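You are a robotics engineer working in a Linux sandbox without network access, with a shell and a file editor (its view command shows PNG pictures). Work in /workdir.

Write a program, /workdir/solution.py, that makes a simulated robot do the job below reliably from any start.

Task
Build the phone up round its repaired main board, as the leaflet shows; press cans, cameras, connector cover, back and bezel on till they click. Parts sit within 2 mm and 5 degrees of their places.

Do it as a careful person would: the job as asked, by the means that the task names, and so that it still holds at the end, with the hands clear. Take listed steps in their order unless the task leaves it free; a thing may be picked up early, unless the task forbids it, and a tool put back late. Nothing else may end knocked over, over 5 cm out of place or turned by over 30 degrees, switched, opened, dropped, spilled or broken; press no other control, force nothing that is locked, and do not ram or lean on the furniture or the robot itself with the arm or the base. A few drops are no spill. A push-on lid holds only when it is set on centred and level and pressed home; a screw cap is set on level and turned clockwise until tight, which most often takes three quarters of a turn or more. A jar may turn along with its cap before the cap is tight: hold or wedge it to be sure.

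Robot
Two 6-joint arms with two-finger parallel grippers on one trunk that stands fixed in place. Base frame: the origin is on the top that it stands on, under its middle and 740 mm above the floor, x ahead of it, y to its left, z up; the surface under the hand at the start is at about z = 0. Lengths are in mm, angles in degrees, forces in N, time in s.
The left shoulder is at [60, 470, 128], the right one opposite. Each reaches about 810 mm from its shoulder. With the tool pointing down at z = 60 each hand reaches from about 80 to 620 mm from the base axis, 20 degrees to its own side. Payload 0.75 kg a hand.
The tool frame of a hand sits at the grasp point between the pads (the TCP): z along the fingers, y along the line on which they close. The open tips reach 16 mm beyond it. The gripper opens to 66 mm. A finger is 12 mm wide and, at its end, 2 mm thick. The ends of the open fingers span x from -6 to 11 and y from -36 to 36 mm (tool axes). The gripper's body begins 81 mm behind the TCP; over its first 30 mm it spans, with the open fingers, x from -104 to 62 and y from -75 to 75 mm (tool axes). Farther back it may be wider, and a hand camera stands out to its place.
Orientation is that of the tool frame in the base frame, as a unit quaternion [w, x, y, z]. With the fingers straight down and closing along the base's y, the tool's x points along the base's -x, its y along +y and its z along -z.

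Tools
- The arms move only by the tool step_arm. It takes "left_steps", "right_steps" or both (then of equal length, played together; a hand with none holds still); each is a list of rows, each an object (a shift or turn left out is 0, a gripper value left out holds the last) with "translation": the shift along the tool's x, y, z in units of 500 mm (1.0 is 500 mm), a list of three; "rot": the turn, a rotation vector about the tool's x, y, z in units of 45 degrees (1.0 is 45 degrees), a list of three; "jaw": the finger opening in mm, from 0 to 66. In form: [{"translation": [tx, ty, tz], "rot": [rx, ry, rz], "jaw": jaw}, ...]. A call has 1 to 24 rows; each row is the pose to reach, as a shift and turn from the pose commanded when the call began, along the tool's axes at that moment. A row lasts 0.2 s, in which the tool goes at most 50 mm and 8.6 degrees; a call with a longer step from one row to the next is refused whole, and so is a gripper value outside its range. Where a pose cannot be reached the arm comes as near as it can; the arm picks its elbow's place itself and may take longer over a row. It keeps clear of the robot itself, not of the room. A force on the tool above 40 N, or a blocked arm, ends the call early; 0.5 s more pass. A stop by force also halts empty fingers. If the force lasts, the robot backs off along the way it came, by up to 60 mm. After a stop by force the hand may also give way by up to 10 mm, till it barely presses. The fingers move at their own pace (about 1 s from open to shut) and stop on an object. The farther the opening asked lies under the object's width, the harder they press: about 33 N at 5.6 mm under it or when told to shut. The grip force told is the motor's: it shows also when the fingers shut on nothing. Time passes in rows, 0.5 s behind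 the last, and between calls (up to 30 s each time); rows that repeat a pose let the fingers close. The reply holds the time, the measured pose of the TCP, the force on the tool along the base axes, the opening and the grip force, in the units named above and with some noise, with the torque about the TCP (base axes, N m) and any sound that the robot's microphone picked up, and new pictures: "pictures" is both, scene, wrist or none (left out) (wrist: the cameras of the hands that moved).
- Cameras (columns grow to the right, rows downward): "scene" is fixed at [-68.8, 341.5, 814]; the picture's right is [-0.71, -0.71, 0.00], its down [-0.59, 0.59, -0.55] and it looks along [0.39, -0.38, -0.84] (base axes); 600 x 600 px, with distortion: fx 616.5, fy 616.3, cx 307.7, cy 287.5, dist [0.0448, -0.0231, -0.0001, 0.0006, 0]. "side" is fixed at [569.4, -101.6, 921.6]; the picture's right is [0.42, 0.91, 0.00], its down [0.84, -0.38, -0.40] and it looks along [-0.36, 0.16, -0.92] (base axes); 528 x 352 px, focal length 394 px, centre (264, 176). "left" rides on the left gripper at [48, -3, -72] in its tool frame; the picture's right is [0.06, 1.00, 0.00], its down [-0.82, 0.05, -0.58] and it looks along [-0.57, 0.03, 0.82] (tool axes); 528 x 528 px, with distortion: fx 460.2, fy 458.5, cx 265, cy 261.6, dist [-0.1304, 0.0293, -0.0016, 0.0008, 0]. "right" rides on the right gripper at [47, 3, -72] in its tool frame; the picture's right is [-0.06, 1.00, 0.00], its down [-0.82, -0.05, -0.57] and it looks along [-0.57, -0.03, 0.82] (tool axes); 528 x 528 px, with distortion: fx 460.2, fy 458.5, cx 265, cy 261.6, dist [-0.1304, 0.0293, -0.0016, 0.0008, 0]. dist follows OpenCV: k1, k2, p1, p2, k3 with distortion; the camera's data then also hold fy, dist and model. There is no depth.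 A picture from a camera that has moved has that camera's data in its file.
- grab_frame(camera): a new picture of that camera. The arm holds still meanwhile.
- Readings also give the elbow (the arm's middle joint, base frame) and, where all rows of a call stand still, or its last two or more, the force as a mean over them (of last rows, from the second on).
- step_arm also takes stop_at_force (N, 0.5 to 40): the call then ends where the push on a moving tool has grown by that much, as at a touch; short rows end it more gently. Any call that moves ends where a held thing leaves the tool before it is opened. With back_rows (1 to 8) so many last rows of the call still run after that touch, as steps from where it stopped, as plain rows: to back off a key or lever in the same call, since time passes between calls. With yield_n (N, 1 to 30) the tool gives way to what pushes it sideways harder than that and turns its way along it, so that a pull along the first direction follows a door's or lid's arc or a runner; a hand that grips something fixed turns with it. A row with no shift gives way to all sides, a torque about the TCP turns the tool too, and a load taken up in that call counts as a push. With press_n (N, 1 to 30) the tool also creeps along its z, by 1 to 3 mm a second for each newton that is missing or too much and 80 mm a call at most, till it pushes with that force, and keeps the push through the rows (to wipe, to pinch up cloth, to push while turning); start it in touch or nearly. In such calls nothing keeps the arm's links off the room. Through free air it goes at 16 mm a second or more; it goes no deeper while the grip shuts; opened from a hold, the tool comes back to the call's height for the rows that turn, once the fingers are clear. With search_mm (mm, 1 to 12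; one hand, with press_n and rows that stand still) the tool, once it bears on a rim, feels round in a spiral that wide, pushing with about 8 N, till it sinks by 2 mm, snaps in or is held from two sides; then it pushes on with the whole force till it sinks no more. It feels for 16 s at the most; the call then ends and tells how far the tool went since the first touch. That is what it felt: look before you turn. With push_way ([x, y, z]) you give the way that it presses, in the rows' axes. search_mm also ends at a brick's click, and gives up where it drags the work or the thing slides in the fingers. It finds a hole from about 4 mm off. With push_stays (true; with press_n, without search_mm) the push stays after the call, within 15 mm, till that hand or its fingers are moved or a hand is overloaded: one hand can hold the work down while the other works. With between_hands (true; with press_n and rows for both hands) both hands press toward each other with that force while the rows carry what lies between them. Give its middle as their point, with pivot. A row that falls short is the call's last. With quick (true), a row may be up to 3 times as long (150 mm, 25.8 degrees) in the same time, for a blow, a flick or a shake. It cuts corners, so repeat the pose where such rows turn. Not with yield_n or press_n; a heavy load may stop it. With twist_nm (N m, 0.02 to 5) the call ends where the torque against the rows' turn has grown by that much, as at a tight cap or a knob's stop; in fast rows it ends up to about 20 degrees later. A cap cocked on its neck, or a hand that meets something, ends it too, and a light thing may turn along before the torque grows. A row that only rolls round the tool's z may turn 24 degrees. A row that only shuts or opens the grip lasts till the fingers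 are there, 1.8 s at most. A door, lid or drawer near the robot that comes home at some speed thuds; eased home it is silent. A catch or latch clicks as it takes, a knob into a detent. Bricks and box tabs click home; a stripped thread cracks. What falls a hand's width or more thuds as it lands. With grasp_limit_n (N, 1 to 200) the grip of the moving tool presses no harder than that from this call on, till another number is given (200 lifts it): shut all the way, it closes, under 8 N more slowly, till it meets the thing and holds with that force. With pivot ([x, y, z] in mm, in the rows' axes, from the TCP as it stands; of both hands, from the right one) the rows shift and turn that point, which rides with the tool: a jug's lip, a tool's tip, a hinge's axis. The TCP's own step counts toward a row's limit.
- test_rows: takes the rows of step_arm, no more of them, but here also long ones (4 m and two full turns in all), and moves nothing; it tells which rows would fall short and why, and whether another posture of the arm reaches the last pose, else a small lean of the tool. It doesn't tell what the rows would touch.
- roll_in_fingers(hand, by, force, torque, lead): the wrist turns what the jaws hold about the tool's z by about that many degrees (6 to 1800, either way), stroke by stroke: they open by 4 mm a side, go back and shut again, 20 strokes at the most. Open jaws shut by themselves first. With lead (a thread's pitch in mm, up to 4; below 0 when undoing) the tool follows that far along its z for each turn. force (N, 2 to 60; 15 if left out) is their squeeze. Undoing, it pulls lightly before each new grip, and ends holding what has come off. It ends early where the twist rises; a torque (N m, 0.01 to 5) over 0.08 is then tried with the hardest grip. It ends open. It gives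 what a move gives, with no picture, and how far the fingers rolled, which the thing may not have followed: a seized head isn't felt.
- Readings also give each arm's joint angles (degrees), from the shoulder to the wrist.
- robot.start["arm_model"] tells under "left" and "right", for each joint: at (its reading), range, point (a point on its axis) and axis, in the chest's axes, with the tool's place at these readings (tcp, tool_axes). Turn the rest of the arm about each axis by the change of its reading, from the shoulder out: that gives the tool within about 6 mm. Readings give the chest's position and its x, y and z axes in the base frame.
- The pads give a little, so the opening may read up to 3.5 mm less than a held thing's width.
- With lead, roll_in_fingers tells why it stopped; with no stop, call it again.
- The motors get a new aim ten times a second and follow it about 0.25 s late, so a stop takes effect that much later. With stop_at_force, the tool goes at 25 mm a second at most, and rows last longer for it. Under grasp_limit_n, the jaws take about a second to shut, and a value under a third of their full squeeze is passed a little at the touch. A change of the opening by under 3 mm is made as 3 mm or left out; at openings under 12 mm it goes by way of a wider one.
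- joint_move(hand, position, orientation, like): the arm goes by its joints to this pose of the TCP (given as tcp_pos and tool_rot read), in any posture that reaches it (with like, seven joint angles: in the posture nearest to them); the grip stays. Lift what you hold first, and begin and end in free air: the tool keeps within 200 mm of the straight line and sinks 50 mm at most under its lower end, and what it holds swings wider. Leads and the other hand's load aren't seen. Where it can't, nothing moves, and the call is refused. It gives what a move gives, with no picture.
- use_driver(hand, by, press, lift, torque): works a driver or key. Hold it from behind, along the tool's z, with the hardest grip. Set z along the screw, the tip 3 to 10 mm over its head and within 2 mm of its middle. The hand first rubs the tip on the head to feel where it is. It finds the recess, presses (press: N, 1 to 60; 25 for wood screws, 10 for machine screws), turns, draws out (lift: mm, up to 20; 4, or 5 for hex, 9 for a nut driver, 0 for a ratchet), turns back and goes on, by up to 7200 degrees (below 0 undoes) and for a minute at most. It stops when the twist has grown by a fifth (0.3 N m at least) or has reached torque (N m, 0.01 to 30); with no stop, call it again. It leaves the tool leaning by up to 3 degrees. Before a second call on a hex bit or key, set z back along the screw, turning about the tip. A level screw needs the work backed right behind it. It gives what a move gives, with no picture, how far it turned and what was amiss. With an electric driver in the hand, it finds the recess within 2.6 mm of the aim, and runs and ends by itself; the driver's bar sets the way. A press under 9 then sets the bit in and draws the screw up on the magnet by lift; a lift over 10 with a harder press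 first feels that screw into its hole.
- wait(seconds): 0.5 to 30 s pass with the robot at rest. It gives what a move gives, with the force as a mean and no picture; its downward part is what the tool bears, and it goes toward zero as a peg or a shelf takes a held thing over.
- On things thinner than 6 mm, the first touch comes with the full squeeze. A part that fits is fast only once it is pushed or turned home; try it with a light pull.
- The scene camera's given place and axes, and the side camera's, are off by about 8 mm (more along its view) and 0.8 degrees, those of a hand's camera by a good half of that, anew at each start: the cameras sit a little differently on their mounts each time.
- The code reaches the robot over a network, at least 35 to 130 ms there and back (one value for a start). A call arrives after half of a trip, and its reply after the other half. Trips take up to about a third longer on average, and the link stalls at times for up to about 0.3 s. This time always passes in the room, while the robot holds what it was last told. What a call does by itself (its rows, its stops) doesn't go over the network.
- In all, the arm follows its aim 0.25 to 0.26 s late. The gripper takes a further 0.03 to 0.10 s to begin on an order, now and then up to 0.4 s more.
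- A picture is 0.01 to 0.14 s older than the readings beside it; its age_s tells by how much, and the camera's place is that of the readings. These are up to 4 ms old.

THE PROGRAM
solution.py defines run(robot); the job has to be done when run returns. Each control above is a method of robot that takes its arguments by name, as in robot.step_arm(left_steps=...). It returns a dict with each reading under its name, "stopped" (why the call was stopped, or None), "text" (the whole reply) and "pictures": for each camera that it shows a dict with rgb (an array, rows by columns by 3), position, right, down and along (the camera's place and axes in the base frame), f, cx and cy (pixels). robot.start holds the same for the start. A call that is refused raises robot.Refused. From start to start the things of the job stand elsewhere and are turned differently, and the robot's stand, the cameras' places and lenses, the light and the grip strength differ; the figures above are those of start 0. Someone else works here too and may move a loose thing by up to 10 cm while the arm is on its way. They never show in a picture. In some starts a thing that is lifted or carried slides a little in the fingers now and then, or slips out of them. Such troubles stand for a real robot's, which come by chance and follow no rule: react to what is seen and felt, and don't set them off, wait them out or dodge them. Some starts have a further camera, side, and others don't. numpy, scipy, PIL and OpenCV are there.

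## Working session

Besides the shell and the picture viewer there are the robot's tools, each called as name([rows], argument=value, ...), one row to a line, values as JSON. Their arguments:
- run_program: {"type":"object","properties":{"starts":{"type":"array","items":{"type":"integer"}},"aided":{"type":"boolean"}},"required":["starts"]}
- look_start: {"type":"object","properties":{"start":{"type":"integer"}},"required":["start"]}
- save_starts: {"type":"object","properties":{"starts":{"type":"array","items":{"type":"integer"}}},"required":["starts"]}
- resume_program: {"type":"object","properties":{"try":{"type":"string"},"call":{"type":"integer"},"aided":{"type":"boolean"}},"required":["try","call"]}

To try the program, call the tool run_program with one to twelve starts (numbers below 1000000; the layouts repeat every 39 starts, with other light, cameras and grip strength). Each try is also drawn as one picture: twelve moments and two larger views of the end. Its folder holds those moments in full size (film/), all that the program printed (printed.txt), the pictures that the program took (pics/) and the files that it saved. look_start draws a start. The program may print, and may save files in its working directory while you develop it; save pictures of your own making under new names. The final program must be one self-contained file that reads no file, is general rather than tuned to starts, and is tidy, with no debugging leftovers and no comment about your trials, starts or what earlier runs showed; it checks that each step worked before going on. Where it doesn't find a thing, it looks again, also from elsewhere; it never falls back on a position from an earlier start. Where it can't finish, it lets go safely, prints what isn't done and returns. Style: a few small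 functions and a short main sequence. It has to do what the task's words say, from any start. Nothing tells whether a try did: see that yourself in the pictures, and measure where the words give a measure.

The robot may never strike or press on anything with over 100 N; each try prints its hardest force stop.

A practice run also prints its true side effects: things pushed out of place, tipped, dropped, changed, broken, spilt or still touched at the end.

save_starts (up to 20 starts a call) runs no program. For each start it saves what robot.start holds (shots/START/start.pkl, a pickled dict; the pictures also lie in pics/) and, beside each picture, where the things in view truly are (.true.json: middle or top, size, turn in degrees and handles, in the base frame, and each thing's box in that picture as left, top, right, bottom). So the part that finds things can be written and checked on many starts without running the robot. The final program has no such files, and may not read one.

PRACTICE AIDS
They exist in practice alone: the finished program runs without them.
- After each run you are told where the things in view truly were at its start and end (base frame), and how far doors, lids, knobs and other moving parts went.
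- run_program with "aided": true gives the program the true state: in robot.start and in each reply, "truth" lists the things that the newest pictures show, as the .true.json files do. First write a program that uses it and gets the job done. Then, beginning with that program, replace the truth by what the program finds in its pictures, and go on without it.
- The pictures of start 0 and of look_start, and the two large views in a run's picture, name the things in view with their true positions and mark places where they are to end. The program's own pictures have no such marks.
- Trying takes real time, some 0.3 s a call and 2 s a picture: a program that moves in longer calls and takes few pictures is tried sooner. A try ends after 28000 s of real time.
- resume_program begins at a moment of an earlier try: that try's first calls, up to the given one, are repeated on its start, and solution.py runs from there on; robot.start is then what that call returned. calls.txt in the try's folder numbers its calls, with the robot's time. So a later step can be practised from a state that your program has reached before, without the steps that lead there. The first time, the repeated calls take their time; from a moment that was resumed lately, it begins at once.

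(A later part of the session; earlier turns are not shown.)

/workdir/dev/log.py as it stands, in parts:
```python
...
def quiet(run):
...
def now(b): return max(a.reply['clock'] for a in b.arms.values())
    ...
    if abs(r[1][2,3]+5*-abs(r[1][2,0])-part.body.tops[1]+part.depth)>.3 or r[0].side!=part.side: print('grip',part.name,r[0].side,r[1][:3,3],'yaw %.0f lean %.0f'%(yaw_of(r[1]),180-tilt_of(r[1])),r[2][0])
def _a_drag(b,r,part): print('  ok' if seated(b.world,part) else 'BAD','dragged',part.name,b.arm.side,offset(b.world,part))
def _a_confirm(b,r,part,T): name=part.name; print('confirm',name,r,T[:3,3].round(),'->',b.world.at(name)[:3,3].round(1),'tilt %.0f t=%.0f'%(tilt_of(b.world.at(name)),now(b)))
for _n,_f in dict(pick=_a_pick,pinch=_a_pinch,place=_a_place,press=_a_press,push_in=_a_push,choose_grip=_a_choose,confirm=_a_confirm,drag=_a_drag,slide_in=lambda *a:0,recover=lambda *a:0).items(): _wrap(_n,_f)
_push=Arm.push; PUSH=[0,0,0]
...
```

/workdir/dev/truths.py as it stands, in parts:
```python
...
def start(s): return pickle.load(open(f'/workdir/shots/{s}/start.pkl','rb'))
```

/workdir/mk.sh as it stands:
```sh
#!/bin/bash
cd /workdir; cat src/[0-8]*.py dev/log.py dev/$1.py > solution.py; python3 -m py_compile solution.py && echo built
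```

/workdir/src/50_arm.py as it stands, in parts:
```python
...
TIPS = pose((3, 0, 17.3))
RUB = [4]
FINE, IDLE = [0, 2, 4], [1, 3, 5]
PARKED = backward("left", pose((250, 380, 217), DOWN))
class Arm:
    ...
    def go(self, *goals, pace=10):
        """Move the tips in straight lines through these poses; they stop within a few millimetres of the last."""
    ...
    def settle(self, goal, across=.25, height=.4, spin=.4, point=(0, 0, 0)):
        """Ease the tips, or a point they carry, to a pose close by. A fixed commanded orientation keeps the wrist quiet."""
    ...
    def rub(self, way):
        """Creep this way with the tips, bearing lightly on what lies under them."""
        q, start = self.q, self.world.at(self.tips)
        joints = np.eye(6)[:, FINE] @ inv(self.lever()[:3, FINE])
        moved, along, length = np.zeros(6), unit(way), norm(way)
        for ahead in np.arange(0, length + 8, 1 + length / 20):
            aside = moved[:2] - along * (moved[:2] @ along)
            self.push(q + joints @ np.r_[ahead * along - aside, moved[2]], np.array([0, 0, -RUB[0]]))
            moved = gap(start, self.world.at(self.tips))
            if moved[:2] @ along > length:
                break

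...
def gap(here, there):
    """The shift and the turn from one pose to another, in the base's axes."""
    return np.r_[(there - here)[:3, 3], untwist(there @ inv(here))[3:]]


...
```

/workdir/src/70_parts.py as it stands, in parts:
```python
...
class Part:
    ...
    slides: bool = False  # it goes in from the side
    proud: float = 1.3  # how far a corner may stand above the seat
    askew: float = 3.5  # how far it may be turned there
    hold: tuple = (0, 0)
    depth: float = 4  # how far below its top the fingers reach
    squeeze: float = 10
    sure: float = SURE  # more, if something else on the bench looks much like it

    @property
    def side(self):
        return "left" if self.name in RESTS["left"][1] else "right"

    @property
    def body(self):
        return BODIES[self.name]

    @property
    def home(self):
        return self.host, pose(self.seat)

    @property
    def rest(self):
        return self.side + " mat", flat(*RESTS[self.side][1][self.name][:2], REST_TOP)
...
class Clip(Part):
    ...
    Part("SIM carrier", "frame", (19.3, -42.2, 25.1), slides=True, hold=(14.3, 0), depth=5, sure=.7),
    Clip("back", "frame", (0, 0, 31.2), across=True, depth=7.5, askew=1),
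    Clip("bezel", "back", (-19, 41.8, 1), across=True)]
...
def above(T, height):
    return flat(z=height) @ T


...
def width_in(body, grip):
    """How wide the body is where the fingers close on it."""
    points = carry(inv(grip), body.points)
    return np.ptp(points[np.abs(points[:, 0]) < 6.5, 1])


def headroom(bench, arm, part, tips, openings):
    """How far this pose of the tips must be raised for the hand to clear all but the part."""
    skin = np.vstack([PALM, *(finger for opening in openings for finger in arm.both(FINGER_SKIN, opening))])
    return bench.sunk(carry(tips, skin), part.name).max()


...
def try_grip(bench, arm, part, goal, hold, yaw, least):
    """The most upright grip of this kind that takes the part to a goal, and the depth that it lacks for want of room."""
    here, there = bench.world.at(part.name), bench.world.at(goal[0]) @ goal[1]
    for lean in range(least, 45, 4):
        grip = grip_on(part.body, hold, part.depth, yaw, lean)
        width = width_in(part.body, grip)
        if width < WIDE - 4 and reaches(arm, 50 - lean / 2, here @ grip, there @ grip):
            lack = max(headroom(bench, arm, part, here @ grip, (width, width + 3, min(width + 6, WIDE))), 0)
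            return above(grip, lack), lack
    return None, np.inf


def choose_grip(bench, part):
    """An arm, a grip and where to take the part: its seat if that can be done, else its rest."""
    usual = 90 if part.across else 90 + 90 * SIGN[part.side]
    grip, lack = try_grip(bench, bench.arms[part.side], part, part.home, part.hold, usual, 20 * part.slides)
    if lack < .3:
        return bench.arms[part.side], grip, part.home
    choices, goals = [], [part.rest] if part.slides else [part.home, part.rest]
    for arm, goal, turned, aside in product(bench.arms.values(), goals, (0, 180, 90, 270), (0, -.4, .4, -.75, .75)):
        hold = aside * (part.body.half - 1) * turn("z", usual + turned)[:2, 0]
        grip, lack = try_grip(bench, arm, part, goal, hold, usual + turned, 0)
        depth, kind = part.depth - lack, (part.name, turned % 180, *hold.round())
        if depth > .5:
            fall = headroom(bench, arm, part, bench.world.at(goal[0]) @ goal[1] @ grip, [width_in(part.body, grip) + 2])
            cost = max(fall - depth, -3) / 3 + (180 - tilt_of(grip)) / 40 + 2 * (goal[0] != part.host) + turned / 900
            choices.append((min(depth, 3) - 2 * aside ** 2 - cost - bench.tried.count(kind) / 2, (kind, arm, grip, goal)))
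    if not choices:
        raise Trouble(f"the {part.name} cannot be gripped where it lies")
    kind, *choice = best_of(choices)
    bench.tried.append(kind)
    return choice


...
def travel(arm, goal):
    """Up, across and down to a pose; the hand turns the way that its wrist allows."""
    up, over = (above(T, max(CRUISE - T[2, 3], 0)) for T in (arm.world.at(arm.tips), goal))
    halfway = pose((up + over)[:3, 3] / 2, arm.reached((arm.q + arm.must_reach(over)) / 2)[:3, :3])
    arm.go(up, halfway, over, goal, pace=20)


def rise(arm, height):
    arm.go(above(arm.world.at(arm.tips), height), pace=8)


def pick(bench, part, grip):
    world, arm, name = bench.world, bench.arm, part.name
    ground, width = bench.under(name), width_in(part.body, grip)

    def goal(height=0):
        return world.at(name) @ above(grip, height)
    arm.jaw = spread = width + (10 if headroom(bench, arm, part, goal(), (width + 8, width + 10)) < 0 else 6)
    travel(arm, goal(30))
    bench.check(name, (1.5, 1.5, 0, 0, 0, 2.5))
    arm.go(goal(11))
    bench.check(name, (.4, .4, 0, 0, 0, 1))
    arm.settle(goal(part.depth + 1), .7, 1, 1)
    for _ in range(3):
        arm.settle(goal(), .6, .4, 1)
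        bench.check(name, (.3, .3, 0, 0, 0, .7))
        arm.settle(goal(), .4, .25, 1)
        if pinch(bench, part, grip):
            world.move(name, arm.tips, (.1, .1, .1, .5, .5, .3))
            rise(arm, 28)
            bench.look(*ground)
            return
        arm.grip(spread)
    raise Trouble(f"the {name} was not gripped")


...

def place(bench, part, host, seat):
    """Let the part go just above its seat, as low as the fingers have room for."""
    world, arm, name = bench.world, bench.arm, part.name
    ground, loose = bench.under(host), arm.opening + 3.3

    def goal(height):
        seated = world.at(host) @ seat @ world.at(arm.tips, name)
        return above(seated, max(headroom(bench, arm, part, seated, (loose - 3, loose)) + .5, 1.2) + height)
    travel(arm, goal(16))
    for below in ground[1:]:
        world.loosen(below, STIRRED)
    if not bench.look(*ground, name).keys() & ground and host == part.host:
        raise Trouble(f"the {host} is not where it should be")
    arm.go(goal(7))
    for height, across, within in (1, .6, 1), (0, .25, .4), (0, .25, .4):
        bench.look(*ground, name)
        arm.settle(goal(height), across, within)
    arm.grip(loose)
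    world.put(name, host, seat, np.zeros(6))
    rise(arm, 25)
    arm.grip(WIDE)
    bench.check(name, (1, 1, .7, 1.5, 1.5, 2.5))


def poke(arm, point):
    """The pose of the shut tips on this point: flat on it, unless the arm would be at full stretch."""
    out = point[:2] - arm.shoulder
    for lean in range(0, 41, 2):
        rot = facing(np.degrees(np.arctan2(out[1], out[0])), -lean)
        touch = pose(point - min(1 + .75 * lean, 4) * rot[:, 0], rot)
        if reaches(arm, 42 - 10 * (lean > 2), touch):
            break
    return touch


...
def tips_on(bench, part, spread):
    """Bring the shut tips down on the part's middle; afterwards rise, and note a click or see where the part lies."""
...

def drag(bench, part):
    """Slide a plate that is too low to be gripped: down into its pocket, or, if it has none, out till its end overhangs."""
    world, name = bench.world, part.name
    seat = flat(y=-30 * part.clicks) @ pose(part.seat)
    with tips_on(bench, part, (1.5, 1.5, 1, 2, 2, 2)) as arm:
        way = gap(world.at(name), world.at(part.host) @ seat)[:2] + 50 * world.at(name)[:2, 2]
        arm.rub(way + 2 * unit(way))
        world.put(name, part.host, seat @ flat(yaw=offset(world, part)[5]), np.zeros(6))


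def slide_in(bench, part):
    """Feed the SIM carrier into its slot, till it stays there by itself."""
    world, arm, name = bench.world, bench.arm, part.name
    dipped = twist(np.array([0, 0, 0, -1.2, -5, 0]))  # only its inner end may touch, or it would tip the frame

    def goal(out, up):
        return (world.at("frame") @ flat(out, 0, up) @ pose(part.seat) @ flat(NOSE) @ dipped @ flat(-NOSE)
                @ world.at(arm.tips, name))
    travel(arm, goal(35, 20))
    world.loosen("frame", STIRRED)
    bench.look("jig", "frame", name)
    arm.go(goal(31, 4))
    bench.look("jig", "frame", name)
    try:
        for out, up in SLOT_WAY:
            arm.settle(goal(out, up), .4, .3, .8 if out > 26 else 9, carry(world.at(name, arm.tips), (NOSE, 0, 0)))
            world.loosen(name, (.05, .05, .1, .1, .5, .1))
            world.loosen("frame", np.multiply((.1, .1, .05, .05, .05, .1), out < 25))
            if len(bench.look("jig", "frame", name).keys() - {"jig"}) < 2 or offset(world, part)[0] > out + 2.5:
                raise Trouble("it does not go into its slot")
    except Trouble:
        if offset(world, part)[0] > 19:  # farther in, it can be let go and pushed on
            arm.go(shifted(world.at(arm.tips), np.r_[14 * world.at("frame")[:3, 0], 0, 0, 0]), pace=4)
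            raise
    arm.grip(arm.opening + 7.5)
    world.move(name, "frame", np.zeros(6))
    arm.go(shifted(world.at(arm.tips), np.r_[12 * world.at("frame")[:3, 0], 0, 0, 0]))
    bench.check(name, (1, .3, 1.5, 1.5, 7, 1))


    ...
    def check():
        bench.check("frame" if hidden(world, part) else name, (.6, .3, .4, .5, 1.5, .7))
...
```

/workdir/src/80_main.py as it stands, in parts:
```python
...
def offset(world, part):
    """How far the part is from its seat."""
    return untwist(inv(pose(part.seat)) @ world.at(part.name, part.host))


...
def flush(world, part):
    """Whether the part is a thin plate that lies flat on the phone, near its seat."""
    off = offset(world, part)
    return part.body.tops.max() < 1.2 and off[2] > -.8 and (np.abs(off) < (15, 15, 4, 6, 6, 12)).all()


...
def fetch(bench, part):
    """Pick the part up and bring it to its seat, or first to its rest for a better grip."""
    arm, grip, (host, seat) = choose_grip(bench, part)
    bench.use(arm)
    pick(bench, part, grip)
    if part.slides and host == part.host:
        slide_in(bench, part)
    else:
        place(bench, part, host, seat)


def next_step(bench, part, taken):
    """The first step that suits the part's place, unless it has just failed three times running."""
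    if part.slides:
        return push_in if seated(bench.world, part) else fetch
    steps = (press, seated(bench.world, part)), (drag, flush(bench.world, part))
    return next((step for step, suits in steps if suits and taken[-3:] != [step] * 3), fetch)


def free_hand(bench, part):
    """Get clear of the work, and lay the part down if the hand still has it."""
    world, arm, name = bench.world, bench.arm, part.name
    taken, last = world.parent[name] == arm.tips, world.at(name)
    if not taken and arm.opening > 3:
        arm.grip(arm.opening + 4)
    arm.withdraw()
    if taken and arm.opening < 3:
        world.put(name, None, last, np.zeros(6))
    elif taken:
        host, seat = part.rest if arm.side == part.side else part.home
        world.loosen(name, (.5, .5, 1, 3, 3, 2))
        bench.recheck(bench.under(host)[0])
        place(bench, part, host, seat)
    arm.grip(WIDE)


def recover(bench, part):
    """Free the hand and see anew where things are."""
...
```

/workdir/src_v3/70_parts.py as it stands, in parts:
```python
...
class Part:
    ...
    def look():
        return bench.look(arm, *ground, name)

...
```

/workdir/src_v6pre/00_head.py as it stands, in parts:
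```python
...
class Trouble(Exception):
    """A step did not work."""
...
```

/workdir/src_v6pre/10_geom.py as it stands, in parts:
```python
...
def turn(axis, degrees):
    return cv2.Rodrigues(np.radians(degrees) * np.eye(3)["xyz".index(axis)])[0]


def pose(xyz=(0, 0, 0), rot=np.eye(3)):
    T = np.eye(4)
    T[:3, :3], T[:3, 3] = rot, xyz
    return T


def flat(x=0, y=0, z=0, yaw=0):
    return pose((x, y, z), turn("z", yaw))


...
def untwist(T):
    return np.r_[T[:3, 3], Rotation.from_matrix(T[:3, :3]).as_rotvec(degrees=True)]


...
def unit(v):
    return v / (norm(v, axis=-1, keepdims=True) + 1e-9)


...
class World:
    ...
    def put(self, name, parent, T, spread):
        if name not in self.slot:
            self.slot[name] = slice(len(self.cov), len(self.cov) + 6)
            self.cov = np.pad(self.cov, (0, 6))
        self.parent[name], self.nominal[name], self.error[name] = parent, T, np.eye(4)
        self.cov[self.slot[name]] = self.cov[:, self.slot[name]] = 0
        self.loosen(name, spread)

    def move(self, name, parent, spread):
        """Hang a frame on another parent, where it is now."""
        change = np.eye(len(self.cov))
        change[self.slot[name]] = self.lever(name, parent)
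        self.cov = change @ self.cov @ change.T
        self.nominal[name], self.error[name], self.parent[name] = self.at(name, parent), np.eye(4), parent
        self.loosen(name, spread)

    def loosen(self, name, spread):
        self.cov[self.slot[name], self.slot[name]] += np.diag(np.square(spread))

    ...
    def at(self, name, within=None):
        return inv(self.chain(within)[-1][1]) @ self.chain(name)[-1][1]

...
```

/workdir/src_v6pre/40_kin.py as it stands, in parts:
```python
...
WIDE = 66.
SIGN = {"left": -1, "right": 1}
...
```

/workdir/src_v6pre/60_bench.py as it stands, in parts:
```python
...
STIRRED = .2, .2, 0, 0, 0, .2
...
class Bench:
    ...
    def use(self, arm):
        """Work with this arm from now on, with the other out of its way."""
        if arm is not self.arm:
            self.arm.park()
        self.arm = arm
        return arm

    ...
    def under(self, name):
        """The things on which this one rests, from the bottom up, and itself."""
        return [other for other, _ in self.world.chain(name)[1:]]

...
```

```bash
cd /workdir; python3 - <<'E'
import re
def sub(f,a,b):
    s=open(f).read(); assert s.count(a)==1,(f,a,s.count(a)); open(f,'w').write(s.replace(a,b))
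f='src/70_parts.py'
sub(f,'''    ground, width = bench.under(name), width_in(part.body, grip)

    def goal(height=0):''','''    width = width_in(part.body, grip)

    def goal(height=0):''')
sub(f,'''            world.move(name, arm.tips, (.1, .1, .1, .5, .5, .3))
            rise(arm, 28)
            bench.look(*ground)
            return
''','''            return world.move(name, arm.tips, (.1, .1, .1, .5, .5, .3))
''')
s=open(f).read()
a=s.index('def place('); b=s.index('def poke(')
sub(f,s[a:b],'''def hover(bench, part, host, seat, height):
    """The tips' pose with the held part over its seat, so much higher than the fingers have room for."""
    world, arm = bench.world, bench.arm
    seated = world.at(host) @ seat @ world.at(arm.tips, part.name)
    room = headroom(bench, arm, part, seated, (arm.opening + .3, arm.opening + 3.3))
    return above(seated, max(room + .5, 1.2) + height)


def place(bench, part, host, seat):
    ground = bench.under(host)
    travel(bench.arm, hover(bench, part, host, seat, 16))
    for below in ground[1:]:
        bench.world.loosen(below, STIRRED)
    if not bench.look(*ground, part.name).keys() & ground and host == part.host:
        raise Trouble(f"the {host} is not where it should be")
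    bench.arm.go(hover(bench, part, host, seat, 7))
    bench.look(*ground, part.name)
    bench.arm.settle(hover(bench, part, host, seat, 1), .6, 1)
    let_go(bench, part, host, seat)


def let_go(bench, part, host, seat):
    """Bring the held part true over its seat, drop it there and see how it lies."""
    arm = bench.arm
    for _ in range(2):
        bench.look(*bench.under(host), part.name)
        arm.settle(hover(bench, part, host, seat, 0))
    arm.grip(arm.opening + 3.3)
    bench.world.put(part.name, host, seat, np.zeros(6))
    rise(arm, 25)
    arm.grip(WIDE)
    bench.check(part.name, (1, 1, .7, 1.5, 1.5, 2.5))


def square(bench, part):
    """Turn a plate on its seat without lifting it, as the fingers catch only the top of its edges there."""
    arm = bench.use(bench.arms[part.side])
    grip, _ = try_grip(bench, arm, part, part.home, part.hold, part.yaw, 0)
    if grip is None:
        raise Trouble(f"the {part.name} cannot be gripped where it lies")
    pick(bench, part, grip)
    let_go(bench, part, *part.home)


''')
s=open(f).read()
a=s.index('def drag('); b=s.index('def slide_in(')
sub(f,s[a:b],'''def drag(bench, part):
    """Slide a plate that lies too low to be gripped to its seat, and downhill; the seat stops it."""
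    world, name = bench.world, part.name
    with tips_on(bench, part, (2.5, 2.5, 1, 2, 2, 2.5)) as arm:
        way = gap(world.at(name), world.at(part.host) @ pose(part.seat))[:2] + 50 * world.at(name)[:2, 2]
        arm.rub(way + 2 * unit(way))
        world.put(name, part.host, flat(*part.seat, offset(world, part)[5]), np.zeros(6))


''')
sub(f,'''    @property
    def home(self):''','''    @property
    def yaw(self):
        """How the hand is usually turned on it."""
        return 90 if self.across else 90 + 90 * SIGN[self.side]

    @property
    def home(self):''')
sub(f,'''    usual = 90 if part.across else 90 + 90 * SIGN[part.side]
    grip, lack = try_grip(bench, bench.arms[part.side], part, part.home, part.hold, usual, 20 * part.slides)''','''    grip, lack = try_grip(bench, bench.arms[part.side], part, part.home, part.hold, part.yaw, 20 * part.slides)''')
sub(f,'turn("z", usual + turned)','turn("z", part.yaw + turned)')
sub(f,'hold, usual + turned, 0)','hold, part.yaw + turned, 0)')
sub(f,'depth=7.5, askew=1)','depth=7.5, askew=.8, sure=.68)')
f='src/50_arm.py'
sub(f,'RUB = [4]\n','')
sub(f,'-RUB[0]','-5')
sub(f,'np.arange(0, length + 8, 1 + length / 20)','np.arange(0, length + 8, 1.3)')
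f='src/80_main.py'
sub(f,'''    bench.use(arm)
    pick(bench, part, grip)
''','''    ground = bench.under(part.name)
    bench.use(arm)
    pick(bench, part, grip)
    rise(arm, 28)
    bench.look(*ground)
''')
s=open(f).read()
a=s.index('def next_step('); b=s.index('def free_hand(')
sub(f,s[a:b],'''def next_step(bench, part, taken):
    """The first step that suits the part's place, unless it has just failed three times running."""
    world = bench.world
    if part.slides:
        return push_in if seated(world, part) else fetch
    steps = {press: seated(world, part),
             square: flush(world, part) and part.clicks and norm(offset(world, part)[:2]) < 3,
             drag: flush(world, part)}
    return next((step for step, suits in steps.items() if suits and taken[-3:] != [step] * 3), fetch)


''')
f='dev/log.py'
sub(f,"def _a_drag(b,r,part)","def _a_square(b,r,part): print('  ok' if seated(b.world,part) else 'BAD','squared',part.name,b.arm.side,offset(b.world,part))\ndef _a_drag(b,r,part)")
sub(f,"drag=_a_drag,","drag=_a_drag,square=_a_square,")
E
cat > dev/e35.py <<'E'
PARTS=[p for p in PARTS if p.name in ('back',)]
KEY={'battery':'battery','coil plate':'coil','SIM carrier':'sim card','back':'phone back','bezel':'bezel'}
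def true(b,name):
    r=b.robot.grab_frame(camera='scene')
    return [(t['centre'],t['yaw'],t['tilt']) for t in r.get('truth',[]) if KEY[name] in t['name']]
def _a_drag2(f,tag):
    def g(b,part):
        o=offset(b.world,part); t=now(b); f(b,part); print(tag,part.name,b.arm.side,o,'->',offset(b.world,part),'t=%.0f-%.0f'%(t,now(b)),true(b,part.name))
    return g
drag=_a_drag2(drag,'drag'); square=_a_drag2(square,'square')
_install=install; RNG=[0]
def install(b,part):
    g=RNG[0]
    a=g.uniform(0,6.28); r=g.uniform(0,2) if g.uniform()<.5 else g.uniform(2,14); d=flat(r*np.cos(a),r*np.sin(a),0,g.choice([-1,1])*g.uniform(.8,3)**2)
    arm,grip,_=choose_grip(b,part); b.use(arm); pick(b,part,grip); rise(arm,28)
    try: place(b,part,part.host,pose(part.seat)@d@flat(z=.2))
    except Trouble as e: print(e); recover(b,part)
    print('SET',part.name,untwist(d),offset(b.world,part),true(b,part.name))
    _install(b,part); print('DONE',part.name,'t=%.0f'%now(b),true(b,part.name))
_run=run
def run(robot):
    RNG[0]=np.random.default_rng(int(abs(sum(robot.start['left_tcp_pos']))*10)+int(robot.start['pictures']['scene']['rgb'].sum()))
    _run(robot)
run=quiet(run)
E
./mk.sh e35
```

```text
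built
```

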